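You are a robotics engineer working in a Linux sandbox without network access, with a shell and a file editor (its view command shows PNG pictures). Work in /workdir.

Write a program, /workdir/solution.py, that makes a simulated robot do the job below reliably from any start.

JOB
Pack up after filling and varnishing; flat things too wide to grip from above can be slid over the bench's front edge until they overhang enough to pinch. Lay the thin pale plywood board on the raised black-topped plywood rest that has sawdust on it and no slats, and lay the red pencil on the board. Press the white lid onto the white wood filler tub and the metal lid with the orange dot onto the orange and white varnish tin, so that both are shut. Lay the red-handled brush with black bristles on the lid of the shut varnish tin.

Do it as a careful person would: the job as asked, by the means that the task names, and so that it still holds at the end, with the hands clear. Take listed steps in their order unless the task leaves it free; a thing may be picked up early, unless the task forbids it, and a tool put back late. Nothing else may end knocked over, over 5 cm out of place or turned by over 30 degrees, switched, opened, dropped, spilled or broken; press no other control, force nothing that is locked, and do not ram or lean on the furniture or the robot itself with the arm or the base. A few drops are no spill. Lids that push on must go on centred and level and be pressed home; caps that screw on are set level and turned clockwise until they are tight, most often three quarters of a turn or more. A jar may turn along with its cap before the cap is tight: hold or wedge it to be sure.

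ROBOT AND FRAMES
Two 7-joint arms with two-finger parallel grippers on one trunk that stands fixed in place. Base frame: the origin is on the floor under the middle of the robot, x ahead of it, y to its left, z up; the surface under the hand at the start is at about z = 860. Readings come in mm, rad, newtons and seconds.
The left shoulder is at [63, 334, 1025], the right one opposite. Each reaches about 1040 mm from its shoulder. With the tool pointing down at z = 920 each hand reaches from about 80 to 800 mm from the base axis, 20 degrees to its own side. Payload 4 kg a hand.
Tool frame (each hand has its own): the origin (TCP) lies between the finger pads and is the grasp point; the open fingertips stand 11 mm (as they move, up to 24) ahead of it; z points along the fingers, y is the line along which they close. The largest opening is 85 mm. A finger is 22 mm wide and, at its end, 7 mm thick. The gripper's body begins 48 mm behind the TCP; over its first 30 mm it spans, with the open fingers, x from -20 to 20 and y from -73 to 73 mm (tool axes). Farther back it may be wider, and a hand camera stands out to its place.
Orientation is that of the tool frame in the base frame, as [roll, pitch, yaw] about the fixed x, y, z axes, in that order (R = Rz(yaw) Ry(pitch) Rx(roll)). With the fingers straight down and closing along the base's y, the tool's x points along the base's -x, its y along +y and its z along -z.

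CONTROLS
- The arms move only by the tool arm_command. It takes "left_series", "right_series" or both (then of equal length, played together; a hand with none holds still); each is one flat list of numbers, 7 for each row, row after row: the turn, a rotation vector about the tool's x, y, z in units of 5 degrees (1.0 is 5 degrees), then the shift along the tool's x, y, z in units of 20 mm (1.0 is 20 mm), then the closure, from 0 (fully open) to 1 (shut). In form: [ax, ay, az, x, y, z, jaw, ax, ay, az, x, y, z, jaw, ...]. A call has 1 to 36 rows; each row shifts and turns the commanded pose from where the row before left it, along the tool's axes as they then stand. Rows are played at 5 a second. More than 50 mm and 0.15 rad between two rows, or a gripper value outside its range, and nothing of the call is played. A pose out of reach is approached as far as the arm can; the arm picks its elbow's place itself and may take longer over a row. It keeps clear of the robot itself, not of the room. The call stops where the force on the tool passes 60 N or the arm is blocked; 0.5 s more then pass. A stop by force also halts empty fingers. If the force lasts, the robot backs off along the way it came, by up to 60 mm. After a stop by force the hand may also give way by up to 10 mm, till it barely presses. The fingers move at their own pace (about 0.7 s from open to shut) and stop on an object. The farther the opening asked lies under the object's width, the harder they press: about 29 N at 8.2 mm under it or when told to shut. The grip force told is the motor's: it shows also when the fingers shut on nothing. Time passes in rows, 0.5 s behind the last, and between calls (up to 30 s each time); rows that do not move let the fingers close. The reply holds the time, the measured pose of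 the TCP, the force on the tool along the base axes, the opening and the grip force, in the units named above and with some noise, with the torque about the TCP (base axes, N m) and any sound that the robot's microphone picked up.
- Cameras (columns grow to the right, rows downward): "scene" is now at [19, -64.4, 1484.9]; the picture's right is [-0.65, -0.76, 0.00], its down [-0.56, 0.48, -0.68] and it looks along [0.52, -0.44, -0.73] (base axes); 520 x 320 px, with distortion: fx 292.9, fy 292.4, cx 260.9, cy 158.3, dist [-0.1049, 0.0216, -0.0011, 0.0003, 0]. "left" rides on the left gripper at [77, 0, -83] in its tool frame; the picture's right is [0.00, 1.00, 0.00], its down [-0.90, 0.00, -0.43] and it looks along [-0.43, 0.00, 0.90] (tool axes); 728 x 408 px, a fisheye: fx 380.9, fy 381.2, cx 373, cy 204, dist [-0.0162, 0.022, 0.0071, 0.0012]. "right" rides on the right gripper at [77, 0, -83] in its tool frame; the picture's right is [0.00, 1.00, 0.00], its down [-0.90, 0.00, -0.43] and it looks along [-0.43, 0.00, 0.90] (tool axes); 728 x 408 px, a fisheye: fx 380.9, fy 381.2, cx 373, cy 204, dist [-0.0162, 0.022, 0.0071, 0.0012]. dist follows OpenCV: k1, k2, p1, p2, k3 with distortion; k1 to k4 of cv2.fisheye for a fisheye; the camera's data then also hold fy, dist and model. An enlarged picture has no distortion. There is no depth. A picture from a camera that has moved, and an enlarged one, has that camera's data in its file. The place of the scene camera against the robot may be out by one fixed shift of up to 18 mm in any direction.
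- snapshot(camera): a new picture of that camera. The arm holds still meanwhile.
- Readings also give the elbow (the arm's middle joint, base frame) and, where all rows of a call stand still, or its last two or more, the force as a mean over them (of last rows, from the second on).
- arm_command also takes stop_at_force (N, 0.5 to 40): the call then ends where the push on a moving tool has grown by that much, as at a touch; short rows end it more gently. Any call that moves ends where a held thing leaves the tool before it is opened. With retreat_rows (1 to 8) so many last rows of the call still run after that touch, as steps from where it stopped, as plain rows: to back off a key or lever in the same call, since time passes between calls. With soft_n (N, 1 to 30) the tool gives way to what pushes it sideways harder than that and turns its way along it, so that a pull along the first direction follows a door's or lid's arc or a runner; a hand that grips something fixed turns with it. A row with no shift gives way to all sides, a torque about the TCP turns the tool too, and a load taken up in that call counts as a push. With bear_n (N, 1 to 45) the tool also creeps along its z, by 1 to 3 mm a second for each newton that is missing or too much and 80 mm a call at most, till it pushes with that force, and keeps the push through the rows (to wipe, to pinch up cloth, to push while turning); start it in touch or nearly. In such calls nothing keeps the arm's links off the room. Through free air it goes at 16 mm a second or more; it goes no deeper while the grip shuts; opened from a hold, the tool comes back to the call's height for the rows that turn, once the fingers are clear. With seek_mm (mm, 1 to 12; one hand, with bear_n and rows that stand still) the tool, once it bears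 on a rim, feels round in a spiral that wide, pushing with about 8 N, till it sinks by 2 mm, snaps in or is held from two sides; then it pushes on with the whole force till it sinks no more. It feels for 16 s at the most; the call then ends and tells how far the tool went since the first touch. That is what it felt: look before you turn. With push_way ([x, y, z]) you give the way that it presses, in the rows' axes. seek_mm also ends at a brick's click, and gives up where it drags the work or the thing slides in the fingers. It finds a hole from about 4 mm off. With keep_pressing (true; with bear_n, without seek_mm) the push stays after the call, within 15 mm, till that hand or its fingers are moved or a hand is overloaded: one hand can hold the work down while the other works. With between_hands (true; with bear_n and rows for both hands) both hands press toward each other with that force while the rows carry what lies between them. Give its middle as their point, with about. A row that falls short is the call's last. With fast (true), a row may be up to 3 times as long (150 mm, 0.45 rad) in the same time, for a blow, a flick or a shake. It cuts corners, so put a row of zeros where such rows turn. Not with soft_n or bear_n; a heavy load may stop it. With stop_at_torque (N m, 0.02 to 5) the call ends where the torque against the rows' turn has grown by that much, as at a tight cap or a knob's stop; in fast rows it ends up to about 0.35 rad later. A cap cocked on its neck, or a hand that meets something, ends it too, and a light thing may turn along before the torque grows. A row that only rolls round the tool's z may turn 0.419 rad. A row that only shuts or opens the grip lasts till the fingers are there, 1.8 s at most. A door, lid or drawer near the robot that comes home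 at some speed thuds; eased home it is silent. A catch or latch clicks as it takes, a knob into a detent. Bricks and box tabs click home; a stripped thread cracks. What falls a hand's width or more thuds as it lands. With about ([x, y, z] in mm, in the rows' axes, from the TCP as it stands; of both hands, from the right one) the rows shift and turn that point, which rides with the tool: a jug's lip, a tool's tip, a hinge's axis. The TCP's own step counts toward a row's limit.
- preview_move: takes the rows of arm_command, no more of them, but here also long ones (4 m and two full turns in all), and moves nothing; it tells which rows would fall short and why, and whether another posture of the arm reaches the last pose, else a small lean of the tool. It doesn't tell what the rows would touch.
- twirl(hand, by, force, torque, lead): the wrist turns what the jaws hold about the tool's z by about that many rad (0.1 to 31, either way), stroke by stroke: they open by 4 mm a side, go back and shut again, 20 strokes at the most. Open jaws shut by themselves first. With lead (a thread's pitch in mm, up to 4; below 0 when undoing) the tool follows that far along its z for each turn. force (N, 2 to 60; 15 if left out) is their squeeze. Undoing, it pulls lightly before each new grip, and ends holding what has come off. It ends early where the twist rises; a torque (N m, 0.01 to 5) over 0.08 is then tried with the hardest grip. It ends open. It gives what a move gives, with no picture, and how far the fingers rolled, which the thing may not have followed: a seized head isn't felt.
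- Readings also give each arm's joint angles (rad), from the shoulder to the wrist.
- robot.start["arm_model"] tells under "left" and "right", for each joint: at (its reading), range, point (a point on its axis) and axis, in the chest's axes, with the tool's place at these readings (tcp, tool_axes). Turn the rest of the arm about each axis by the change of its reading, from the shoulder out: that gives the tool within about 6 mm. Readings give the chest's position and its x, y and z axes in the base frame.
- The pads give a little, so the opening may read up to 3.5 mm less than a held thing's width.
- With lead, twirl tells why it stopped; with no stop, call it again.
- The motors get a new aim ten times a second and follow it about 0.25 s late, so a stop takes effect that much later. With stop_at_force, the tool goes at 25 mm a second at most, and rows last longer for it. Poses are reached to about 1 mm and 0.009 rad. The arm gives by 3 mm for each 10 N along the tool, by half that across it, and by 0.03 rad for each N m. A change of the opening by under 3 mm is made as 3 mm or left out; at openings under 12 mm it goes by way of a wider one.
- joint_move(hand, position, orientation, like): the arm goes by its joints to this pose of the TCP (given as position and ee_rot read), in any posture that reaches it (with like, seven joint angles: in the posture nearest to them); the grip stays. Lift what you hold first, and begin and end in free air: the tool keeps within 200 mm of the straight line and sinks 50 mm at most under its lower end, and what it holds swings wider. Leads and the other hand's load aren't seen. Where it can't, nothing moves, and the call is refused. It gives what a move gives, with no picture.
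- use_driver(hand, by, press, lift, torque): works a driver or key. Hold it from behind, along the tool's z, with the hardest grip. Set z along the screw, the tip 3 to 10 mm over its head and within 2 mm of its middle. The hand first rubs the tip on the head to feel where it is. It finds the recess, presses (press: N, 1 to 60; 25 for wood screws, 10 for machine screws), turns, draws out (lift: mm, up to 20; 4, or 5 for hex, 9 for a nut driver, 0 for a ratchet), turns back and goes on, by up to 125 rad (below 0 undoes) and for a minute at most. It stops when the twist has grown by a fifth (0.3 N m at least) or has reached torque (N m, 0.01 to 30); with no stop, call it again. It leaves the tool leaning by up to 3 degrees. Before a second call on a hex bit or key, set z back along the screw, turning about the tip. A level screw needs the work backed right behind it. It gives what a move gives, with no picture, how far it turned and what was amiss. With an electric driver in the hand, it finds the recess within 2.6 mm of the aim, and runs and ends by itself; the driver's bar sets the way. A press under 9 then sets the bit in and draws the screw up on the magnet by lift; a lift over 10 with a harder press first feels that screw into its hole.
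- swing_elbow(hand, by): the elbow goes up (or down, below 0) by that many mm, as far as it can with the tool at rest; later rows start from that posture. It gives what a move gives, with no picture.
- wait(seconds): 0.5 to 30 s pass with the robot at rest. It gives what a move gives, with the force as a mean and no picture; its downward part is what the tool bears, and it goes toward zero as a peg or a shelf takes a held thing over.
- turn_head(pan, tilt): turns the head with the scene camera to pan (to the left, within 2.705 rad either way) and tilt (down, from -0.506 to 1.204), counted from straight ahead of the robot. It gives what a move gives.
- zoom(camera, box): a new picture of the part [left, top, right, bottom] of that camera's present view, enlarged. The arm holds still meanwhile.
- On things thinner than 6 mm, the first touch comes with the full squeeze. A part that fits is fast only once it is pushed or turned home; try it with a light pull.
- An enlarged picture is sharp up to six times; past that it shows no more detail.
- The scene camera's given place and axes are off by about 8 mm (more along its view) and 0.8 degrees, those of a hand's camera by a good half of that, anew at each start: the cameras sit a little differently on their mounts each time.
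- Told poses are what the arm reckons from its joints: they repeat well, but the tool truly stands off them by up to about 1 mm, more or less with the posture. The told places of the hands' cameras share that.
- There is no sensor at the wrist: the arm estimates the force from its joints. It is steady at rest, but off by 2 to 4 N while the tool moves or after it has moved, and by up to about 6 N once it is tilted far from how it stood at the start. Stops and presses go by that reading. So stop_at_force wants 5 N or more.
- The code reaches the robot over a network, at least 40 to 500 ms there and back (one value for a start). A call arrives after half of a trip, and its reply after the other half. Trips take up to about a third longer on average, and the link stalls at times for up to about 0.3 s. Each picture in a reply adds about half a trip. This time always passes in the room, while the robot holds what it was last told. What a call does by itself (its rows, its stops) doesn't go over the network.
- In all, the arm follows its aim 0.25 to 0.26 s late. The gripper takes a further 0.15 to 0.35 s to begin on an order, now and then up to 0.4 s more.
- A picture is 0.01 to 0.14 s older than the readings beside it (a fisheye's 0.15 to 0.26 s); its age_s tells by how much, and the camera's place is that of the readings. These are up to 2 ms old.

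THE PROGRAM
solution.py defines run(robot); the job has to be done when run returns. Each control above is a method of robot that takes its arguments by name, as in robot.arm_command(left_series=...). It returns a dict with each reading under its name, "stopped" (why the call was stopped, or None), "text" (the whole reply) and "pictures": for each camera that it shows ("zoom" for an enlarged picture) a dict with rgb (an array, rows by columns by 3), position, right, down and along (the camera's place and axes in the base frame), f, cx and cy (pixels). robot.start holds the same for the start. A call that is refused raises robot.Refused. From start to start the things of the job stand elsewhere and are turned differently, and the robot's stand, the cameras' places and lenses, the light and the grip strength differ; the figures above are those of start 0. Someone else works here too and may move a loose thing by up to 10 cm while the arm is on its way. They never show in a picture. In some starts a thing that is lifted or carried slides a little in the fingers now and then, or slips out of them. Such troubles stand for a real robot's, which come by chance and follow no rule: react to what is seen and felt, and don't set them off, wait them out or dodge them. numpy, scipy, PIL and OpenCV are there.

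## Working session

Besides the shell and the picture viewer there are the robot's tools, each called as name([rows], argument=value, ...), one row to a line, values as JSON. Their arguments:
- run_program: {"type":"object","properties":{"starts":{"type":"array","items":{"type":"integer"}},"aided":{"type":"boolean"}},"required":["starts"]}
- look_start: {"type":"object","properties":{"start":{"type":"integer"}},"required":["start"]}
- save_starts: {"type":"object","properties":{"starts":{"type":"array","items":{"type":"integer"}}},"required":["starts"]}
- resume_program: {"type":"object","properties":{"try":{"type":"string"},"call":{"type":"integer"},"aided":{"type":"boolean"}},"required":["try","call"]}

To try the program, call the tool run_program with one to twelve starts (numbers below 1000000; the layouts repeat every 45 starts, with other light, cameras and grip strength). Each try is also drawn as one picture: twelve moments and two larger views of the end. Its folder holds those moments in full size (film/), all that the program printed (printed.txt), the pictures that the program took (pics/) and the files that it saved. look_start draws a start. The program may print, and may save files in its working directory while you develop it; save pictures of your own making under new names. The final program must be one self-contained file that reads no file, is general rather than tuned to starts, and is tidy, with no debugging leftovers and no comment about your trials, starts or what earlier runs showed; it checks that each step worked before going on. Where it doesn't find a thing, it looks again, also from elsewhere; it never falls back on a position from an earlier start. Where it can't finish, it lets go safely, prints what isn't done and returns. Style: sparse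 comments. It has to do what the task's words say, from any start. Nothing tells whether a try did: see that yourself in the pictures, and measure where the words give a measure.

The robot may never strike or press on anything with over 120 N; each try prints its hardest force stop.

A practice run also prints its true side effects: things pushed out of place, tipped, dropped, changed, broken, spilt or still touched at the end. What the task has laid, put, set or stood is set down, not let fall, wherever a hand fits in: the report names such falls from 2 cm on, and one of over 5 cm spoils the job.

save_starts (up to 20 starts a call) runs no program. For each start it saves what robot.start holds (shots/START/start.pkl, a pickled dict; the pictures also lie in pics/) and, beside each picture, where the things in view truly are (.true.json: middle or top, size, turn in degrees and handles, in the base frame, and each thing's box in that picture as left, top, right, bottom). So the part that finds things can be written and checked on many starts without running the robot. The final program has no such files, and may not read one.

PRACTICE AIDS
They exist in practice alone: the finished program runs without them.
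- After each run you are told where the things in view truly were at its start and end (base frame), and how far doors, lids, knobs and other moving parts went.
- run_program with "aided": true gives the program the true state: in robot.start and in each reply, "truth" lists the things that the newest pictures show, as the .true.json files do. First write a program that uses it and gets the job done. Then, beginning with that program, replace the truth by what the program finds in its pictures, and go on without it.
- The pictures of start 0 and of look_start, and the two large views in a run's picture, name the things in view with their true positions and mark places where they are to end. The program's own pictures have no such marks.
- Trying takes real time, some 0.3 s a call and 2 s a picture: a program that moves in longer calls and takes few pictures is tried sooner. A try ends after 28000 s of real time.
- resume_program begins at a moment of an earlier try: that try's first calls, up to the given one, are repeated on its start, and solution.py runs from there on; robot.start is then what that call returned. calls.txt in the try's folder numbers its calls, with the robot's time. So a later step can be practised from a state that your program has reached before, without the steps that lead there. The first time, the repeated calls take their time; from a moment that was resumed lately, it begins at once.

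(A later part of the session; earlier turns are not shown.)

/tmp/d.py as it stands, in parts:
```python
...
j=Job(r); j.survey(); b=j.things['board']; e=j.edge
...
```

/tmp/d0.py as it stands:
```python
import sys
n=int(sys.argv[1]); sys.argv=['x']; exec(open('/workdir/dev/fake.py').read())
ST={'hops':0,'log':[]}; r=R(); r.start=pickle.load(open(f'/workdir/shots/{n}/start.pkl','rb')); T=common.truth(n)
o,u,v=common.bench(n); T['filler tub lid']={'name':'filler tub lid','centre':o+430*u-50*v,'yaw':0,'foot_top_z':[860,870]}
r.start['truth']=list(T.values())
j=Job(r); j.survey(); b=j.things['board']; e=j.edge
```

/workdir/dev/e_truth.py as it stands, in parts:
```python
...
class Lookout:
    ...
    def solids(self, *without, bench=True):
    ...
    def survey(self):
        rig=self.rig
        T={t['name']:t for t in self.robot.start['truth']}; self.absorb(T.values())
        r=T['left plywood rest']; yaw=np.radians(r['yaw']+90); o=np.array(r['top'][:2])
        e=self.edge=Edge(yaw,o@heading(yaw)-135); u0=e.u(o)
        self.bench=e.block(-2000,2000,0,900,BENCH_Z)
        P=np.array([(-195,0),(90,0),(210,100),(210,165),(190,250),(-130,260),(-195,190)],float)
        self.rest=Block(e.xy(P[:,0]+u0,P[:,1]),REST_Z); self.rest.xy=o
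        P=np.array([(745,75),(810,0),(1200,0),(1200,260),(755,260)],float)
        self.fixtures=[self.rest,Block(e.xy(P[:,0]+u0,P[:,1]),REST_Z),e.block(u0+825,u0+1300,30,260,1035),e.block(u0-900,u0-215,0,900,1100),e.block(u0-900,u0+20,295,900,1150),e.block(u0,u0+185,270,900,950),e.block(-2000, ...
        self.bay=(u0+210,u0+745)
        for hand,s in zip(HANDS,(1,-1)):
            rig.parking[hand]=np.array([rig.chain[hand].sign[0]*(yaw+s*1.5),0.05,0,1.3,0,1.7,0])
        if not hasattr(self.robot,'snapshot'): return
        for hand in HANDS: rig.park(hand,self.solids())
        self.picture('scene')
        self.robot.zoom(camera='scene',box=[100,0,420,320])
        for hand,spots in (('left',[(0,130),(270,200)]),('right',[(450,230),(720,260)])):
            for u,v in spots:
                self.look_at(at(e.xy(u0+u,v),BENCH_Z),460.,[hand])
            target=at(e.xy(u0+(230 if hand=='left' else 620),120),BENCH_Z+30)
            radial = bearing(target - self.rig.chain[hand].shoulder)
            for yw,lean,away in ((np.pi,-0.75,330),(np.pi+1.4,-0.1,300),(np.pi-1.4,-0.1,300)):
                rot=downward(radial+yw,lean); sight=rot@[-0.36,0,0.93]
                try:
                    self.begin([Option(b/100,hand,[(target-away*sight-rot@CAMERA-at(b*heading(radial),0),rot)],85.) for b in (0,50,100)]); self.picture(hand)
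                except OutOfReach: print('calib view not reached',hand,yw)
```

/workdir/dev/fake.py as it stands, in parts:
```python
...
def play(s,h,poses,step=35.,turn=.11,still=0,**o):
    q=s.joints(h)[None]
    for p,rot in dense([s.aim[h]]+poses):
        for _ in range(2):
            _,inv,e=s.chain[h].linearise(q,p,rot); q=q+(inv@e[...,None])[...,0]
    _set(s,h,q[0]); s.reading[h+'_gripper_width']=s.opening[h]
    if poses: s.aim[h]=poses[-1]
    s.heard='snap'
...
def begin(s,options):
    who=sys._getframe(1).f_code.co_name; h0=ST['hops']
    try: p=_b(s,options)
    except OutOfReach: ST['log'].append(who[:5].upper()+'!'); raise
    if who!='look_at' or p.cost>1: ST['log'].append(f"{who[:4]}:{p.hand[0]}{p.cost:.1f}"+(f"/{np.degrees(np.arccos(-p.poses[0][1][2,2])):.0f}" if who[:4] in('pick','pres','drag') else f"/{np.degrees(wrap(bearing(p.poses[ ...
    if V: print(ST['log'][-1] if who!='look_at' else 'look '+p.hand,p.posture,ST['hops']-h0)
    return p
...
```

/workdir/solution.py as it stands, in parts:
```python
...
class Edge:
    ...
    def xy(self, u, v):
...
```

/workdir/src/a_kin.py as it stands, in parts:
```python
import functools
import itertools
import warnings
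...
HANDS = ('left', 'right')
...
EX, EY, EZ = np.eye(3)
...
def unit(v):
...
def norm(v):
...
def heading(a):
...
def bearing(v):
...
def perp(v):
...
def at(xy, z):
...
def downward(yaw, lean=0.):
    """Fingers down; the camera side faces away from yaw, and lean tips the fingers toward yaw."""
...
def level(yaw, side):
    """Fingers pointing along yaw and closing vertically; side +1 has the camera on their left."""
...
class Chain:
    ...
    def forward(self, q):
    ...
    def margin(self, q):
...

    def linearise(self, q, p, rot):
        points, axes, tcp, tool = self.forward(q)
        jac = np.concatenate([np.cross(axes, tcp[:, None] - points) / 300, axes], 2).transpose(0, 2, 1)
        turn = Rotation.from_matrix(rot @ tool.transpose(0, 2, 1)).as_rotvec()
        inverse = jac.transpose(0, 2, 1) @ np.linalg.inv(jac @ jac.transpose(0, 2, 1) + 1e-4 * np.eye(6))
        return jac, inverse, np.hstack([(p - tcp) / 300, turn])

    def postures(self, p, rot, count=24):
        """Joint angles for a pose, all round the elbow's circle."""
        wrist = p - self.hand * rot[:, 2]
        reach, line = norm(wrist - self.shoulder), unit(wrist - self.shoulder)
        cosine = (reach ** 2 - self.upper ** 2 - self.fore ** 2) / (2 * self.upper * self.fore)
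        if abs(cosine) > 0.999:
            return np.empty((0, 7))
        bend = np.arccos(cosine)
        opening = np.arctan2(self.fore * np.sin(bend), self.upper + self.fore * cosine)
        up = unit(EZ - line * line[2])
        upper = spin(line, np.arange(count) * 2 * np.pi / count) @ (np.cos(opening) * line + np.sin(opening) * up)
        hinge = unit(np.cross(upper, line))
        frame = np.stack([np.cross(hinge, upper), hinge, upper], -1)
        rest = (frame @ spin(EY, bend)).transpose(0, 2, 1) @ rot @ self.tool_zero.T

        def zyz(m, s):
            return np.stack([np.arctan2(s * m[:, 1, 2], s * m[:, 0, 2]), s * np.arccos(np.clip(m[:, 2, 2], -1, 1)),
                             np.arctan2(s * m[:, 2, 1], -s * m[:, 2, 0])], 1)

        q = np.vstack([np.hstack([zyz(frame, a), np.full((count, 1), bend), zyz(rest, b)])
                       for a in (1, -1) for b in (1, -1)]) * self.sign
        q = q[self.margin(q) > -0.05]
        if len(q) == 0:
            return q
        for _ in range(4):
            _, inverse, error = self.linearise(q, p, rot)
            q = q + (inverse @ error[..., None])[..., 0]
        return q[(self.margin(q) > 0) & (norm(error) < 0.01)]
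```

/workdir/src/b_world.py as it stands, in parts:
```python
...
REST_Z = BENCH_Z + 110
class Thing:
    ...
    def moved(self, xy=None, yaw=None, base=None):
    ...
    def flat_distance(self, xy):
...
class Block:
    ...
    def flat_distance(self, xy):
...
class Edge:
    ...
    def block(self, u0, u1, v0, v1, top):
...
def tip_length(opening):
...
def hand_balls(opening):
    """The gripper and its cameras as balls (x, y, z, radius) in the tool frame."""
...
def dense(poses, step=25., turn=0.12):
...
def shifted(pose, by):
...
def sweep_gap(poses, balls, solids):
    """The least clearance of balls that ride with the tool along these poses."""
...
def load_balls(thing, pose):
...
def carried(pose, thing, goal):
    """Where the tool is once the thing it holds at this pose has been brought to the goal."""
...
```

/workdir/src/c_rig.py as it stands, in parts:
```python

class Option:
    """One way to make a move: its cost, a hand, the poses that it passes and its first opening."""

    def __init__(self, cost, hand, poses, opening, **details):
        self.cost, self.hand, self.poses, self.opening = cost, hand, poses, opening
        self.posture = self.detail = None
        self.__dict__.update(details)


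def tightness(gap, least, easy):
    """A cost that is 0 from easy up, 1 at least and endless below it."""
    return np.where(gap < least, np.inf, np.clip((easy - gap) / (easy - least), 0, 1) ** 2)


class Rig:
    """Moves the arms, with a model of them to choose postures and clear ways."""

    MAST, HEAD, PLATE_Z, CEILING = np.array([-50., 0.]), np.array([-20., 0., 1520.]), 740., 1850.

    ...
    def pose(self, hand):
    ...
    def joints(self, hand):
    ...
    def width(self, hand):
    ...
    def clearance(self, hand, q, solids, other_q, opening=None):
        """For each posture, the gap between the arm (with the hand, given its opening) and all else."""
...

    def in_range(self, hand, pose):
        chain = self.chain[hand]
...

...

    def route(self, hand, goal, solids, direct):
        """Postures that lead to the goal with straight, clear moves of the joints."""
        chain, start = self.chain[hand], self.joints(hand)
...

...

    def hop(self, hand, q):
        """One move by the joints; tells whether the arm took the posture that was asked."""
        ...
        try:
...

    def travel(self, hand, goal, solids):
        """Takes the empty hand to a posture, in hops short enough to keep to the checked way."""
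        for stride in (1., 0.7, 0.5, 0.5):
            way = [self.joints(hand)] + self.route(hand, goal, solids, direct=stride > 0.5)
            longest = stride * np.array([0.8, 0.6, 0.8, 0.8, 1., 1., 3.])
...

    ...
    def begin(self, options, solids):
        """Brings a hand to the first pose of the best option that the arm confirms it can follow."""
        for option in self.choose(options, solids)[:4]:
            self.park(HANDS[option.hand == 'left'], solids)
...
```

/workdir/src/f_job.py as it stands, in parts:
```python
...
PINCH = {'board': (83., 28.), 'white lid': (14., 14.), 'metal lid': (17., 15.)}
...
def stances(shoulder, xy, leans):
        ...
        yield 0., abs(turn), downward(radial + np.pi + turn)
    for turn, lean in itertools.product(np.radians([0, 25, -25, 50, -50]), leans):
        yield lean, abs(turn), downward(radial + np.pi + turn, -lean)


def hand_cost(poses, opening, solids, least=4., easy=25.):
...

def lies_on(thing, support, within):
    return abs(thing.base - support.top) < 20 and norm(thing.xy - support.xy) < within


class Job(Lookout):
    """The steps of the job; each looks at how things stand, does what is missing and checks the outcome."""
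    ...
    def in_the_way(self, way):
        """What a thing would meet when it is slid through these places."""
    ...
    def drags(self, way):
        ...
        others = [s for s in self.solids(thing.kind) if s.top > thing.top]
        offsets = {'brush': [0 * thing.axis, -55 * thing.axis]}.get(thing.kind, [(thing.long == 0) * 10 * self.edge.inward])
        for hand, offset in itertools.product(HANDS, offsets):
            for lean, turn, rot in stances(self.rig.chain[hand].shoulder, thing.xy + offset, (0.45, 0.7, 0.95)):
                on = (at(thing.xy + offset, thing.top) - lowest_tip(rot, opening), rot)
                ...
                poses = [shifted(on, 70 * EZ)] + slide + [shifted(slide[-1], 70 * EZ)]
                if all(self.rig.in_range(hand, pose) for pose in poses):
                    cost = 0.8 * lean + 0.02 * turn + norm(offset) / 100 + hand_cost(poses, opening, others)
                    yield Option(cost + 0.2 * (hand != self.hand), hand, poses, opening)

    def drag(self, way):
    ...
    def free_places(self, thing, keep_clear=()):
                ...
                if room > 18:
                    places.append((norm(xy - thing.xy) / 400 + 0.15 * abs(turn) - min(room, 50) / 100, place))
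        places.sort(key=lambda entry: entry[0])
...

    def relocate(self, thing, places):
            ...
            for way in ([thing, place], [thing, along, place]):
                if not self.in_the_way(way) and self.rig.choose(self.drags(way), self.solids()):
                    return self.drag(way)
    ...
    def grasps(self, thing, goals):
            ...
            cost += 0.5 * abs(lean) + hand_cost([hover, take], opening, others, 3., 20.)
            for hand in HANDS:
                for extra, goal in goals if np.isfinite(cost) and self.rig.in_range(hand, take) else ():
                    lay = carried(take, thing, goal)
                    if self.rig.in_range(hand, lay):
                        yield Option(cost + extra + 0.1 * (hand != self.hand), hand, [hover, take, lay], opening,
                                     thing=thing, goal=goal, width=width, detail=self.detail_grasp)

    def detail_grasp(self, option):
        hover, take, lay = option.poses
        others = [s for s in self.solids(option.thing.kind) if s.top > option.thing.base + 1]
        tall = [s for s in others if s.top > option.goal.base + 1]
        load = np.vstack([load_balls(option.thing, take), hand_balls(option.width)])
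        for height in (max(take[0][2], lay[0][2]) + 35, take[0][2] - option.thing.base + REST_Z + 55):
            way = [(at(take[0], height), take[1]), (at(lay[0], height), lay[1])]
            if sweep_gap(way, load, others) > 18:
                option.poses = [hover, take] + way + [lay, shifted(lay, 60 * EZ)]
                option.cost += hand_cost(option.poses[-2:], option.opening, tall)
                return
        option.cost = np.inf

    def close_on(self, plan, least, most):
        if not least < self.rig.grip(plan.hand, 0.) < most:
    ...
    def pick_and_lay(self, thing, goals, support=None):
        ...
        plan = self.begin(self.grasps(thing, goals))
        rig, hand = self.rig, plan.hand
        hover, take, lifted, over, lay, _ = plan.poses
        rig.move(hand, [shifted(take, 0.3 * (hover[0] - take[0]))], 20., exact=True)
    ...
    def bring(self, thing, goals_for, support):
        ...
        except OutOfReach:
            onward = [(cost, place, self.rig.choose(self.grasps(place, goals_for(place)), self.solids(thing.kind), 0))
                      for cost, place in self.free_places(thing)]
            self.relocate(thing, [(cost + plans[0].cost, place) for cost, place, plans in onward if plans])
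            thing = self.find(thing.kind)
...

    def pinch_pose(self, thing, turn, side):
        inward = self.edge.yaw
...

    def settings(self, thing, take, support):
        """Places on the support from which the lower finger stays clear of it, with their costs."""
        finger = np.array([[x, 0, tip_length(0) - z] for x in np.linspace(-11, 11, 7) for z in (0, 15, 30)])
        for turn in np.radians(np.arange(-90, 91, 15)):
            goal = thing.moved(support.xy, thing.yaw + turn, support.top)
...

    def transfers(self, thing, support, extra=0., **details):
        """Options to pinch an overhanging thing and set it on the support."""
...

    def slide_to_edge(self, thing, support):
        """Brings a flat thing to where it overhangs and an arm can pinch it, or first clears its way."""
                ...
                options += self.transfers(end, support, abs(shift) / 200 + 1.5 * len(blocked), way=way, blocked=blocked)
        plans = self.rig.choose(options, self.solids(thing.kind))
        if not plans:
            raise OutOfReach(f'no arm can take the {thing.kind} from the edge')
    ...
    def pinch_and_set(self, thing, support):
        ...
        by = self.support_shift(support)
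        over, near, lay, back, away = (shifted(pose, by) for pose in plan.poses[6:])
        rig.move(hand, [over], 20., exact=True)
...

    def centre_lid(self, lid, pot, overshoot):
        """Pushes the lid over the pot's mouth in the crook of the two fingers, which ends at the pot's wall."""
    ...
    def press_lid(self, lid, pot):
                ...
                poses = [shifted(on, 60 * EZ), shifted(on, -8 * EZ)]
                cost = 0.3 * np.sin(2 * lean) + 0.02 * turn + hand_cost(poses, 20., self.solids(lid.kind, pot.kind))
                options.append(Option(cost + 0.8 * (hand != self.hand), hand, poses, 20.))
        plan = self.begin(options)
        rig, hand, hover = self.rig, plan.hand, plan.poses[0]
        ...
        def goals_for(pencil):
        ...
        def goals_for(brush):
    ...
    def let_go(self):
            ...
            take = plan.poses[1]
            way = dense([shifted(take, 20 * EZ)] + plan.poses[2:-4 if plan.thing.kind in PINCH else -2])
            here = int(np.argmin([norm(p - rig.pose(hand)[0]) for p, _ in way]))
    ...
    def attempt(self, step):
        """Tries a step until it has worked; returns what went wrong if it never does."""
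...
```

```bash
cd /workdir && python - <<'E'
p='/workdir/src/f_job.py'; s=open(p).read()
a=s.index("    def transfers("); b=s.index("    def slide_to_edge(")
s=s[:a]+'''    def lifts(self, hand, thing, take, solids):
        """A few clear ways, with their costs, to raise a pinched thing above the rests and pots."""
        if thing.long:
            moves = itertools.product((30, -30, 60, -60, 100, -100), (0, 40, 80, -60, -100), (0, 0.35, -0.35, 0.6, -0.6), [25])
        else:
            moves = itertools.product((0, 70, -70), (60, 130), (0, 0.4, -0.4), (90, 40))
        found, load = 0, load_balls(thing, take)
        for cost, (u, v, turn, z) in sorted((np.hypot(m[0], m[1]) / 600 + 0.2 * abs(m[2]) - m[3] / 5000, m) for m in moves):
            place = thing.moved(thing.xy + u * self.edge.right + v * self.edge.inward, thing.yaw + turn)
            poses = [shifted(take, 22 * EZ)] + [carried(take, thing, place.moved(base=b)) for b in (thing.base + z, REST_Z + 65)]
            if not all(self.rig.in_range(hand, pose, 20.) for pose in poses[1:]) or sweep_gap(poses[1:], load, solids) < 8:
                continue
            if sweep_gap(poses[:2], load, solids) > min(8, sweep_gap(poses[:1], load, solids) - 3):
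                cost += hand_cost(poses, 8., solids)
                if np.isfinite(cost):
                    found += 1
                    yield cost, poses
            if found == 3:
                return

    def transfers(self, thing, support, extra=0., **details):
        """Options to pinch an overhanging thing and set it on the support."""
        others, body = self.solids(thing.kind, bench=False), hand_balls(36.)
        for turn, side in itertools.product(np.radians(np.arange(-60, 61, 10)), (1, -1)):
            take = self.pinch_pose(thing, turn, side)
            front = [shifted(take, -45 * take[1][:, 2]), take]
            cost = (extra + 0.35 * turn ** 2 + 0.3 * hand_cost(front, 10., [self.bench], 2., 8.) + hand_cost(front, 36., others)
                    + float(tightness(sweep_gap(front, body[body[:, 2] < -70], [thing, self.bench]), 5, 20)))
            yield from (Option(cost, hand, front, 36., self.add_lifts, thing=thing, support=support, **details) for hand in HANDS)

    def add_lifts(self, option):
        for cost, poses in self.lifts(option.hand, option.thing, option.poses[1], self.solids(option.thing.kind)):
            yield option.extended(cost, poses, self.add_goals)

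    def add_goals(self, option):
        for cost, goal in self.settings(option.thing, option.poses[1], option.support):
            lay = carried(option.poses[1], option.thing, goal)
            if self.rig.in_range(option.hand, lay):
                yield option.extended(cost, [], self.add_setting, goal=goal)

    def add_setting(self, option):
        thing, take, raised = option.thing, option.poses[1], option.poses[-1]
        lay, others = carried(take, thing, option.goal), self.solids(thing.kind, bench=False)
        end = [lay, shifted(lay, -40 * lay[1][:, 2]), shifted(lay, 60 * EZ - 45 * lay[1][:, 2])]
        cost = hand_cost([shifted(lay, 65 * EZ)] + end, 40., [s for s in others if s is not option.support], 5.)
        for height in (65., 100., 135.) if np.isfinite(cost) else ():
            way = [(at(raised[0], lay[0][2] + height), raised[1]), shifted(lay, height * EZ)]
            gaps = sweep_gap(way, hand_balls(8.), others), sweep_gap(way + [shifted(lay, 20 * EZ)], load_balls(thing, take), others)
            if min(gaps) > 14:
                yield option.extended(cost + height / 1000, way + end)
                return

'''+s[b:]
s=s.replace("over, near, lay, back, away =","over, lay, back, away =")
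s=s.replace("plan.poses[2:-4 if plan.thing.kind in PINCH else -2]","plan.poses[2:-3 if plan.thing.kind in PINCH else -2]")
a=s.index("            for hand in HANDS:\n                for extra, goal in goals if"); b=s.index("    def close_on(")
s=s[:a]+'''            for hand in HANDS:
                yield Option(cost + 0.1 * (hand != self.hand), hand, [hover, take], opening, self.add_places,
                             thing=thing, goals=goals, width=width)

    def add_places(self, option):
        for cost, goal in option.goals:
            if self.rig.in_range(option.hand, carried(option.poses[1], option.thing, goal)):
                yield option.extended(cost, [], self.add_carry, goal=goal)

    def add_carry(self, option):
        thing, take = option.thing, option.poses[1]
        lay, others = carried(take, thing, option.goal), [s for s in self.solids(thing.kind) if s.top > thing.base + 1]
        end, load = [lay, shifted(lay, 60 * EZ)], np.vstack([load_balls(thing, take), hand_balls(option.width)])
        cost = hand_cost(end, option.opening, [s for s in others if s.top > option.goal.base + 1])
        for height in (max(take[0][2], lay[0][2]) + 35, take[0][2] - thing.base + REST_Z + 55):
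            way = [(at(take[0], height), take[1]), (at(lay[0], height), lay[1])]
            if sweep_gap(way, load, others) > 18:
                yield option.extended(cost, way + end)
                return

'''+s[b:]
s=s.replace("places.append((norm(xy - thing.xy) / 400 + 0.15 * abs(turn) - min(room, 50) / 100, place))","places.append((norm(xy - thing.xy) / 400 + 0.15 * abs(turn) + max(50 - room, 0) / 100, place))")
s=s.replace("self.rig.choose(self.grasps(place, goals_for(place)), self.solids(thing.kind), 0))","self.rig.best(self.grasps(place, goals_for(place)), self.solids(thing.kind)))")
s=s.replace("[(cost + plans[0].cost, place) for cost, place, plans in onward if plans]","[(cost + plan.cost, place) for cost, place, plan in onward if plan]")
s=s.replace("self.rig.choose(self.drags(way), self.solids())","self.rig.best(self.drags(way), self.solids())")
s=s.replace('''        plans = self.rig.choose(options, self.solids(thing.kind))
        if not plans:''','''        plan = self.rig.best(options, self.solids(thing.kind))
        if not plan:''').replace("plans[0]","plan")
open(p,'w').write(s)

p='/workdir/src/c_rig.py'; s=open(p).read()
a=s.index("class Option"); b=s.index("def tightness")
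s=s[:a]+'''class Option:
    """One way to make a move: a cost, a hand, the poses that it passes and its first opening.

    An option that is not complete yet has a function, more, that gives its continuations.
    """

    def __init__(self, cost, hand, poses, opening, more=None, **details):
        self.cost, self.hand, self.poses, self.opening, self.more = cost, hand, poses, opening, more
        self.rated, self.strain = 0, 0.
        self.__dict__.update(details)

    def extended(self, cost, poses, more=None, **details):
        longer = copy.copy(self)
        longer.__dict__.update(details, cost=self.cost + cost, poses=self.poses + poses, more=more)
        return longer


'''+s[b:]
a=s.index("    def in_range("); b=s.index("    def route(")
s=s[:a]+'''    def in_range(self, hand, pose, spare=0.):
        chain = self.chain[hand]
        wrist = pose[0] - chain.hand * pose[1][:, 2]
        return 238 + spare < norm(wrist - chain.shoulder) < chain.upper + chain.fore - 4 and norm(wrist[:2] - self.MAST) > 86 + spare

    def rate(self, option, solids):
        """Follows an option's poses from every starting posture, and adds what the best costs in joint range and room."""
        hand, chain, poses = option.hand, self.chain[option.hand], option.poses[max(option.rated - 1, 0):]
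        if not all(self.in_range(hand, pose) for pose in poses):
            return False
        if option.rated:
            first, q, strain = option.tracks
        else:
            first = q = chain.postures(*poses[0])
            strain = np.zeros(len(q))
        for p, rot in dense(poses):
            if len(q) == 0:
                break
            before = q
            for _ in range(2):
                q = chain.approach(q, p, rot)[0]
            gap = self.clearance(hand, q, solids, self.parking[HANDS[hand == 'left']])
            strain = np.maximum(strain, tightness(chain.margin(q), 0.04, 0.3) + tightness(gap, 12, 40)
                                + tightness(-np.abs(q - before).max(1), -0.7, -0.3))
            first, q, strain = (x[np.isfinite(strain)] for x in (first, q, strain))
        if len(q):
            total = strain + 0.1 * np.abs(first - self.joints(hand)).max(1)
            option.tracks, option.rated, option.posture = (first, q, strain), len(option.poses), first[total.argmin()]
            option.cost, option.strain = option.cost - option.strain + total.min(), total.min()
        return len(q) > 0

    def choose(self, options, solids):
        """The complete options that an arm can follow, cheapest first, each with its starting posture."""
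        queue, order = [], itertools.count()
        while True:
            for option in options:
                if np.isfinite(option.cost):
                    heapq.heappush(queue, (option.cost, next(order), option))
            if not queue:
                return
            option, options = heapq.heappop(queue)[2], []
            if option.rated < len(option.poses):
                options = [option] * self.rate(option, solids)
            elif option.more:
                options = option.more(option)
            else:
                yield option

    def best(self, options, solids):
        return next(self.choose(options, solids), None)

'''+s[b:]
s=s.replace("for option in self.choose(options, solids)[:4]:","for option in itertools.islice(self.choose(options, solids), 6):")
open(p,'w').write(s)
p='/workdir/src/a_kin.py'; s=open(p).read()
s=s.replace("import functools\n","import copy\nimport heapq\n")
s=s.replace("    def linearise(self, q, p, rot):\n",'    def approach(self, q, p, rot):\n        """One least-motion step toward a pose, and the error before it."""\n')
s=s.replace("        return jac, inverse, np.hstack([(p - tcp) / 300, turn])","        error = np.hstack([(p - tcp) / 300, turn])\n        return q + (inverse @ error[..., None])[..., 0], norm(error)")
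s=s.replace("""            _, inverse, error = self.linearise(q, p, rot)
            q = q + (inverse @ error[..., None])[..., 0]
        return q[(self.margin(q) > 0) & (norm(error) < 0.01)]""","""            q, error = self.approach(q, p, rot)
        return q[(self.margin(q) > 0) & (error < 0.01)]""")
open(p,'w').write(s)
p='/workdir/dev/fake.py'; s=open(p).read()
s=s.replace("_,inv,e=s.chain[h].linearise(q,p,rot); q=q+(inv@e[...,None])[...,0]","q=s.chain[h].approach(q,p,rot)[0]")
s=s.replace("V=len(","""def attempt(s,step):
    try: step()
    except Trouble as e: return e
Job.attempt=attempt
V=len(""")
open(p,'w').write(s)
E
time (python dev/fake.py 2 1 3 6 12 22 > /tmp/f1.txt 2>&1 & python dev/fake.py 0 5 7 37 17 19 > /tmp/f2.txt 2>&1; wait); cat /tmp/f1.txt /tmp/f2.txt
```

```text
2 25s h81 reac:l2.6/20 pick:l0.5/32w8 reac:r0.9/-40 reac:l0.9/-50 pick:r0.4/17w18
1 26s h91 reac:r0.8/-10 pick:l0.5/32w8 reac:l0.6/0 reac:l0.6/-20 PICK_! PICK_! drag:r1.8/0 pick:r0.3/17w39
3 19s h86 reac:l1.7/30 pick:l0.1/0w8 reac:r0.9/-30 reac:r0.9/-50 pick:r0.6/32w39
6 12s h78 reac:r0.7/-10 pick:l0.8/46w8 reac:l0.4/0 reac:l0.6/-20 pres:r1.1/72 pick:r0.4/32w39
12 20s h84 reac:l2.6/20 pick:l0.4/32w8 reac:r0.9/-40 reac:l0.9/-50 pick:r0.3/17w39
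Not done: lay the board on the rest, lay the pencil on the board, shut the filler tub, shut the varnish tin, lay the brush on the tin (no arm can take the board from the edge).
22 15s h8 
0 52s h86 drag:r0.8/26 reac:r0.6/-10 pick:r0.2/0w8 drag:r0.8/0 reac:l0.6/-20 drag:l1.2/54 reac:r1.6/-40 cent:r1.1 pick:r0.1/0w39
5 44s h76 reac:r0.8/50 pick:l0.5/17w8 reac:l0.5/10 reac:l0.4/10 PICK_! PICK_! drag:l1.0/0 pick:l0.4/17w39
7 18s h76 reac:l2.2/30 pick:r0.5/32w8 reac:r0.9/-30 reac:r0.9/-50 pick:r0.6/17w23
37 19s h99 pick:r0.6/0w8 reac:r0.8/-10 pick:l0.3/17w8 reac:l0.6/0 reac:l0.6/-20 pick:l1.3/46w23
Not done: shut the varnish tin, lay the brush on the tin (no arm reaches there).
17 33s h55 reac:r0.5/0 pick:l0.9/46w8 reac:l0.5/10 reac:r1.4/-40 CENTR!
19 29s h80 reac:r0.7/-10 pick:l0.4/17w8 reac:l0.4/0 reac:l0.5/-20 PICK_! PICK_! drag:r1.3/26 pick:r0.3/17w39
real	3m16.866s
user	5m13.316s
sys	0m0.177s
```

```bash
cd /workdir && python - <<'E'
p='/workdir/src/f_job.py'; s=open(p).read()
a=s.index("    def pinch_pose("); b=s.index("    def settings(")
s=s[:a]+'''    def pinches(self, thing):
        """Poses that take an overhanging thing between level fingers, with their costs."""
        depth = PINCH[thing.kind][1]
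        for turn, side in itertools.product(np.radians(np.arange(-70, 71, 10)), (1, -1)):
            if thing.long:
                toward = thing.axis * np.sign(thing.axis @ self.edge.inward)
                tips = [(abs(off) / 200, thing.xy - (thing.long - depth) * toward + off * perp(toward)) for off in (0, 20, -20, 42, -42)]
            else:
                tips = [(0., thing.xy - (thing.radius - depth) * heading(self.edge.yaw + 0.4 * turn))]
            rot = level(self.edge.yaw + turn, side)
            for cost, tip in tips:
                yield cost + 0.35 * turn ** 2, (at(tip, thing.middle[2]) - tip_length(0) * rot[:, 2], rot)

'''+s[b:]
s=s.replace('''        for turn, side in itertools.product(np.radians(np.arange(-60, 61, 10)), (1, -1)):
            take = self.pinch_pose(thing, turn, side)
''','''        for cost, take in self.pinches(thing):
''').replace("cost = (extra + 0.35 * turn ** 2 + 0.3 *","cost += (extra + 0.3 *").replace("""others)
                    + float(tightness(sweep_gap(front""","""others)
                     + float(tightness(sweep_gap(front""")
open(p,'w').write(s)
E
cat /tmp/d0.py - > /tmp/d.py <<'E'
end=b.moved(e.xy(e.u(b.xy),83)); sol=j.solids('board'); rig=j.rig
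import collections; C=collections.OrderedDict()
def rec(op,d,key):
    if not np.isfinite(op.cost) or (op.rated<len(op.poses) and not rig.rate(op,sol)): return
    c=C.setdefault(key,[9]*4); c[d]=round(float(min(c[d],op.cost)),1)
    if op.more:
        for o in op.more(op): rec(o,d+1,key)
for op in j.transfers(end,j.rest): rec(op,0,(op.hand,round(np.degrees(bearing(op.poses[1][1][:,2])))))
for k,v in C.items(): print(k,v)
E
python /tmp/d.py 22 > /tmp/f1.txt 2>&1 & python /tmp/d.py 2; wait; echo; cat /tmp/f1.txt
```

```text
('right', -30) [0.7, 1.1, 1.2, 2.1]
('left', -30) [1.5, 9, 9, 9]
('left', -20) [0.7, 9, 9, 9]
('right', -20) [0.6, 1.1, 1.2, 1.3]
('left', -10) [0.7, 9, 9, 9]
('right', 10) [1.4, 1.6, 1.7, 9]
('right', 20) [0.7, 1.2, 1.3, 9]
('left', 20) [1.1, 1.2, 1.3, 9]
('left', 30) [0.8, 1.2, 1.3, 2.0]
('right', 30) [1.2, 9, 9, 9]
('left', 40) [1.7, 9, 9, 9]

('left', -70) [3.4, 9, 9, 9]
('right', -20) [1.0, 1.1, 1.3, 9]
('right', -10) [0.3, 0.3, 0.5, 9]
('left', -10) [1.2, 9, 9, 9]
('left', 0) [0.5, 0.8, 0.9, 9]
('right', 0) [0.1, 0.2, 0.4, 9]
('left', 10) [0.3, 0.6, 0.8, 9]
('right', 10) [0.3, 0.4, 0.6, 9]
('left', 20) [1.3, 1.5, 1.7, 9]
('left', 40) [1.3, 9, 9, 9]
('right', 40) [1.1, 9, 9, 9]
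('left', 50) [0.6, 2.0, 2.2, 9]
('right', 50) [1.2, 9, 9, 9]
('left', 60) [0.7, 9, 9, 9]
('left', 70) [2.1, 3.4, 3.6, 3.6]
```

```bash
cd /workdir && python - <<'E'
p='/workdir/src/f_job.py'; s=open(p).read()
a=s.index("        for turn in np.radians(np.arange(-90, 91, 15)):"); b=s.index("    def lifts(")
s=s[:a]+'''        nearer, backs = self.edge.right * np.sign(self.edge.u(thing.xy) - self.edge.u(support.xy)), np.arange(0, 130, 0.5)
        for turn, short in itertools.product(np.radians(np.arange(-90, 91, 15)), (0, 55, 110) if thing.long else [0]):
            goal = thing.moved(support.xy + short * nearer, thing.yaw + turn, support.top)
            p, rot = carried(take, thing, goal)
            points = (p + finger @ rot.T)[:, :2]
            out = unit(points[9] - goal.xy)
            clear = support.flat_distance(points + backs[:, None, None] * out).min(1) > (14 if thing.long else 5)
            goal = goal.moved(goal.xy + backs[clear.argmax()] * out)
            if thing.long and (support.flat_distance(goal.xy) > -50 or self.in_the_way([goal, goal.moved(support.xy)])):
                continue
            if clear.any():
                yield 0.1 * abs(turn) + norm(goal.xy - support.xy) / 400, goal

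'''+s[b:]
open(p,'w').write(s)
p='/workdir/dev/e_truth.py'; s=open(p).read()
s=s.replace("e.block(u0,u0+185,270,900,950),","e.block(u0,u0+185,270,900,950),e.block(u0+120,u0+170,230,280,982),")
open(p,'w').write(s)
E
time (python dev/fake.py 22 2 7 3 4 8 9 10 11 13 14 15 16 18 20  > /tmp/f1.txt 2>&1 & python dev/fake.py 21 23 24 25 30 33 34 35 36 38 39 40 42 44 > /tmp/f2.txt 2>&1; wait); cat /tmp/f1.txt /tmp/f2.txt
```

```text
Still running in the background as job /tmp/bash_jobs.1000/a29a158f7417 (pid 2865).
```

```bash
sleep 30; cat /tmp/f1.txt /tmp/f2.txt
```

```text
Not done: lay the brush on the tin (there is no way to move the brush).
22 171s h117 reac:r1.5/-10 pick:l0.3/0w8 reac:l1.5/40 reac:r1.2/-50 PICK_! PICK_!
2 63s h123 reac:r1.3/-20 pick:l0.5/32w8 reac:r0.9/-40 reac:l0.9/-30 pick:r0.4/17w18
7 48s h96 reac:r1.2/-10 pick:r0.5/32w8 reac:r0.9/-30 reac:r0.9/-50 pick:r0.6/17w23
Not done: lay the board on the rest, lay the pencil on the board, shut the filler tub, shut the varnish tin, lay the brush on the tin (no clear way for the right arm).
3 92s h24 reac:r1.4/-10 LOOK_!
4 27s h86 reac:r0.8/-10 pick:l0.7/0w8 reac:l0.5/0 reac:l0.6/-20 pick:r0.3/17w39
Not done: shut the varnish tin, lay the brush on the tin (no arm reaches there).
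8 29s h62 reac:r1.0/-10 pick:l0.2/17w8 reac:l0.5/0 reac:r0.9/-40 CENTR!
9 49s h88 reac:r0.7/0 pick:l1.1/32w8 reac:l0.5/10 reac:l0.6/-10 pres:r1.1/72 PICK_! pick:r1.7/0w39 pick:r1.1/46w23
10 28s h78 reac:r0.9/0 pick:l0.6/0w8 reac:l0.6/10 reac:l0.6/-10 pick:r0.3/17w39
11 37s h109 reac:r1.2/-10 pick:l0.8/32w8 reac:r1.0/-30 reac:l1.3/-20 cent:l1.2 pick:r1.8/17w23
13 22s h80 reac:r0.8/-10 pick:l0.3/17w8 reac:l0.6/0 reac:l0.8/-20 cent:r1.7 pick:r0.3/17w39
21 52s h108 reac:r1.2/-10 pick:l0.5/17w8 reac:r1.0/-30 reac:r1.0/-50 pick:r0.3/0w39
Not done: lay the brush on the tin (there is no way to move the brush).
23 52s h73 reac:r0.6/0 pick:l0.9/46w8 reac:l0.5/10 reac:l0.5/-10 pres:r1.2/72 PICK_! PICK_!
24 78s h115 reac:r1.3/-10 pick:l0.1/0w8 reac:r0.9/-30 reac:r0.8/-50 pick:r0.3/0w39
25 63s h105 reac:r1.3/-10 pick:l0.6/32w8 reac:r0.9/-30 reac:r1.1/-50 cent:r1.5 pick:r0.2/0w39
30 46s h106 reac:r1.3/-20 pick:l0.7/32w8 reac:r0.9/-40 reac:l0.9/-30 pick:r0.4/17w18
33 38s h81 reac:r0.6/-10 pick:l0.4/32w8 reac:l0.4/0 reac:l0.6/-20 PICK_! PICK_! pick:r0.2/17w39
34 32s h79 reac:r1.0/-10 pick:l0.6/32w8 reac:l0.6/0 reac:l0.7/-30 cent:r1.2 pick:r1.1/32w23
35 99s h133 reac:r1.2/-10 pick:l0.3/17w8 reac:r1.0/-30 REACH! reac:l1.7/-20 cent:r1.2 pick:r0.3/17w39
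36 49s h90 reac:r1.0/0 pick:l0.6/32w8 reac:l0.7/10 reac:l0.6/-10 PICK_! PICK_! drag:l1.5/54 pick:r0.4/17w39
38 29s h77 reac:r0.7/-10 pick:l0.4/32w8 reac:l0.4/0 reac:l0.6/-30 pick:r0.5/17w18
39 44s h84 reac:r0.7/-10 pick:l0.9/46w8 reac:l0.4/0 reac:l0.7/-30 cent:r1.0 PICK_! pick:r2.0/32w18 pick:r0.5/46w39
```

```bash
cd /workdir && kill -- -$(cat /tmp/bash_jobs.1000/a29a158f7417/pid) 2>/dev/null; tail -n +15 /tmp/f1.txt; tail -n +13 /tmp/f2.txt; python - <<'E'
p='/workdir/src/c_rig.py'; s=open(p).read()
a=s.index("    def route("); b=s.index("    def hop(")
s=s[:a]+'''    def route(self, hand, goal, solids, room, direct):
        """Postures that lead to the goal with straight, clear moves of the joints (two random trees that meet)."""
        chain, start = self.chain[hand], self.joints(hand)
        other_q, opening = self.joints(HANDS[hand == 'left']), self.width(hand)
        ends = self.clearance(hand, np.array([start, goal]), solids, other_q, opening)

        def advance(a, b):
            q = np.linspace(a, b, int(np.abs(b - a).max() / 0.05) + 2)
            wanted = np.minimum(ends[0] - 4 + room * np.abs(q - start).max(1), ends[1] - 4 + room * np.abs(q - goal).max(1))
            clear = self.clearance(hand, q, solids, other_q, opening) >= np.minimum(wanted, room)
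            return b if clear.all() else q[max(clear.argmin() - 2, 0)]

        def grow(tree, toward):
            way = min(tree, key=lambda way: norm(way[-1] - toward))
            q = advance(way[-1], toward)
            if norm(q - way[-1]) > 0.05:
                tree.append(way + [q])
            return way + [q]

        if direct and advance(start, goal) is goal:
            return [goal]
        trees, low = ([[start]], [[goal]]), chain.low + [0.15, 0.15, 0.15, 0.55, 0.15, 0.15, 0.15]
        for k in range(1200):
            via = start + (goal - start) * self.random.random() + self.random.normal(0, min(0.2 + k / 100, 1.2), 7)
            one = grow(trees[k % 2], np.clip(via, low, chain.high - 0.15))
            two = grow(trees[1 - k % 2], one[-1])
            if two[-1] is one[-1]:
                way, short = (one + two[-2::-1])[::1 - 2 * (k % 2)], []
                while len(way) > 1:
                    way = way[next((i for i in range(len(way) - 1, 1, -1) if (direct or short) and advance(way[0], way[i]) is way[i]), 1):]
                    short.append(way[0])
                return short
        return []

'''+s[b:]
s=s.replace("""        for stride in (1., 0.7, 0.5, 0.5):
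            way = [self.joints(hand)] + self.route(hand, goal, solids, direct=stride > 0.5)""","""        for stride, room in ((1., 35.), (0.6, 22.), (0.5, 35.), (0.4, 18.)):
            way = [self.joints(hand)] + self.route(hand, goal, solids, room, direct=stride > 0.5)""")
open(p,'w').write(s)

p='/workdir/src/f_job.py'; s=open(p).read()
s=s.replace("np.radians([0, 25, -25, 50, -50]), leans","np.radians(np.arange(-100, 101, 25)), leans")
s=s.replace("[0 * thing.axis, -55 * thing.axis]","np.outer([15, -55, 65], thing.axis)")
s=s.replace("(0.45, 0.7, 0.95)):","(0.3, 0.55, 0.8, 1.05)):")
s=s.replace("""                if all(self.rig.in_range(hand, pose) for pose in poses):
                    cost = 0.8 * lean + 0.02 * turn + norm(offset) / 100 + hand_cost(poses, opening, others)
                    yield Option(cost + 0.2 * (hand != self.hand), hand, poses, opening)
""","""                cost = 0.8 * lean + 0.02 * turn + norm(offset) / 100 + 0.2 * (hand != self.hand)
                yield Option(cost, hand, poses, opening, add_hand_cost, near=others)
""")
s=s.replace("def lies_on(",'''def add_hand_cost(option):
    yield option.extended(hand_cost(option.poses, option.opening, option.near), [])


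def lies_on(''')
a=s.index("    def transfers("); b=s.index("    def add_goals(")
s=s[:a]+'''    def transfers(self, thing, support, extra=0., **details):
        """Options to pinch an overhanging thing and set it on the support."""
        for (cost, take), hand in itertools.product(self.pinches(thing), HANDS):
            yield Option(extra + cost, hand, [shifted(take, -45 * take[1][:, 2]), take], 36., self.add_room,
                         thing=thing, support=support, **details)

    def add_room(self, option):
        front, body = option.poses, hand_balls(36.)
        cost = 0.3 * hand_cost(front, 10., [self.bench], 2., 8.) + hand_cost(front, 36., self.solids(option.thing.kind, bench=False))
        behind = sweep_gap(front, body[body[:, 2] < -70], [option.thing, self.bench])
        yield option.extended(cost + float(tightness(behind, 5, 20)), [], self.add_lifts)

    def add_lifts(self, option):
        for cost, poses in self.lifts(option.hand, option.thing, option.poses[1], self.solids(option.thing.kind)):
            yield option.extended(cost, poses, self.add_goals)

'''+s[b:]
s=s.replace("""                yield option.extended(cost + height / 1000, way + end)
                return
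""","""                yield option.extended(cost + height / 1000, way + end, None if thing.long else self.add_centring)
                return

    def add_centring(self, option):
        \"\"\"Favours a setting from which the same hand goes straight on to centre the lid.\"\"\"
        for cost, poses in self.crook_pushes(option.goal, option.support, 6.):
            yield option.extended(cost, poses)
        yield option.extended(1., [], self.add_other_hand)

    def add_other_hand(self, option):
        pushes = self.crook_pushes(option.goal, option.support, 6.)
        plan = self.rig.best([Option(cost, hand, poses, 50.) for cost, poses in pushes for hand in HANDS], self.solids())
        yield option.extended(plan.cost if plan else np.inf, [])
""")
s=s.replace("for pose in plan.poses[6:])","for pose in plan.poses[6:10])").replace("plan.poses[2:-3 if plan.thing.kind in PINCH else -2]","plan.poses[2:7 if plan.thing.kind in PINCH else 4]")
a=s.index("    def centre_lid("); b=s.index("        rig, hand = self.rig, plan.hand\n        hover, first, last")
s=s[:a]+'''    def crook_pushes(self, lid, pot, overshoot):
        apart, opening = norm(pot.xy - lid.xy), lid.radius
        nest, tip = np.sqrt(lid.radius ** 2 - (opening / 2) ** 2), tip_length(opening)
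        for turn in np.radians([0, 15, -15, 30, -30] if apart > 5 else np.arange(-180, 180, 20)):
            yaw = bearing(pot.xy - lid.xy) + turn
            ahead = at(heading(yaw), 0.)
            holds = [(pitch, downward(yaw + np.pi, pitch - np.pi / 2), [4., 0., tip]) for pitch in (0., 0.28)]
            holds += [(0.2, downward(yaw + np.pi * (side > 0)), [11. * side, 0., tip - 14]) for side in (1, -1)]
            for cost, rot, at_rim in holds:
                home = (at(pot.xy, pot.top) - rot @ at_rim, rot)
                first, last = shifted(home, -(nest + apart + 16) * ahead), shifted(home, (overshoot - nest) * ahead)
                off = shifted(last, -14 * ahead)
                poses = [shifted(first, 55 * EZ), first, last, off, shifted(off, 55 * EZ)]
                yield cost + abs(turn) * apart / 20 + hand_cost(poses[:3], opening, self.solids(lid.kind, pot.kind)), poses

    def centre_lid(self, lid, pot, overshoot):
        """Pushes the lid over the pot's mouth in the crook of the two fingers, which ends at the pot's wall."""
        plan = self.begin(Option(cost + 0.8 * (hand != self.hand), hand, poses, lid.radius)
                          for cost, poses in self.crook_pushes(lid, pot, overshoot) for hand in HANDS)
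'''+s[b:]
s=s.replace("""                cost = 0.3 * np.sin(2 * lean) + 0.02 * turn + hand_cost(poses, 20., self.solids(lid.kind, pot.kind))
                options.append(Option(cost + 0.8 * (hand != self.hand), hand, poses, 20.))
""","""                cost = 0.3 * np.sin(2 * lean) + 0.02 * turn + 0.8 * (hand != self.hand)
                options.append(Option(cost, hand, poses, 20., add_hand_cost, near=self.solids(lid.kind, pot.kind)))
""")
open(p,'w').write(s)
E
python - <<'E'
p='/workdir/dev/fake.py'; s=open(p).read()
s=s.replace("""    if V: print(""","""    if who[:4]=='reac':
        pts=s.rig.chain[p.hand].forward(p.posture)[0][0]; ST['log'][-1]+=f"e{pts[3,0]/100:.0f}"
    if V: print(""")
open(p,'w').write(s)
E
timeout 550 python dev/fake.py 8 17 23 22  > /tmp/f1.txt 2>&1 & timeout 500 python -m cProfile -s tottime dev/fake.py 3 35 | head -22 | cut -c1-150; wait; cat /tmp/f1.txt
```

```text
Not done: lay the brush on the tin (there is no way to move the brush).
40 41s h80 reac:l0.7/30 pick:l0.6/46w8 reac:l0.5/0 reac:l0.6/-30 pres:r1.1/72 PICK_! PICK_!
3 62s h105 reac:r1.2/-20e-2 pick:l0.2/0w8 reac:r0.9/-30e1 reac:r1.0/-50e1 pick:r0.6/32w39
35 57s h112 reac:r1.0/-20e-2 pick:l0.3/17w8 reac:r1.1/-30e1 reac:l2.4/-20e1 pres:r1.2/72 pick:r0.2/17w39
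         105736408 function calls (105706871 primitive calls) in 119.690 seconds

   Ordered by: internal time

   ncalls  tottime  percall  cumtime  percall filename:lineno(function)
  2018243   15.644    0.000   15.644    0.000 {method 'reduce' of 'numpy.ufunc' objects}
    48115   11.133    0.000   34.300    0.001 <string>:207(distance)
   756953    7.690    0.000   26.457    0.000 numeric.py:1556(cross)
   317802    7.591    0.000    9.511    0.000 <string>:179(flat_distance)
   710827    7.058    0.000   34.472    0.000 <string>:48(spin)
    90679    6.950    0.000   38.783    0.000 <string>:82(forward)
  4541738    6.618    0.000   10.449    0.000 numeric.py:1420(normalize_axis_tuple)
  2270859    4.542    0.000   16.980    0.000 numeric.py:1482(moveaxis)
   503371    4.077    0.000   15.284    0.000 <string>:203(flat_distance)
    24233    3.957    0.000   52.943    0.002 <string>:407(clearance)
    41782    2.945    0.000   29.968    0.001 <string>:96(approach)
   936708    2.640    0.000    5.602    0.000 _linalg.py:2623(norm)
  1622325    2.259    0.000    3.084    0.000 _twodim_base_impl.py:176(eye)
    42203    2.244    0.000    2.604    0.000 _linalg.py:1689(svd)
   299893    1.891    0.000    2.742    0.000 function_base.py:26(linspace)
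8 48s h69 reac:r1.0/-10e1 pick:l0.2/17w8 reac:l0.5/0e1 reac:r2.7/-20e1 cent:r1.4 pick:r0.8/32w39
17 60s h69 reac:r0.5/0e1 pick:l0.9/46w8 reac:l0.5/10e1 reac:r2.3/-40e2 cent:r1.0 PICK_! PICK_! pick:r0.4/32w39
Not done: lay the brush on the tin (there is no way to move the brush).
23 37s h61 reac:r0.6/0e1 pick:l0.9/46w8 reac:l0.5/10e1 reac:l0.4/-10e1 pres:r1.2/72 PICK_! PICK_!
22 126s h97 reac:r1.5/-10e-2 pick:l0.3/0w8 reac:l1.5/40e1 reac:r1.4/-50e1 PICK_! PICK_! drag:r1.6/46 pick:r0.3/17w39
```

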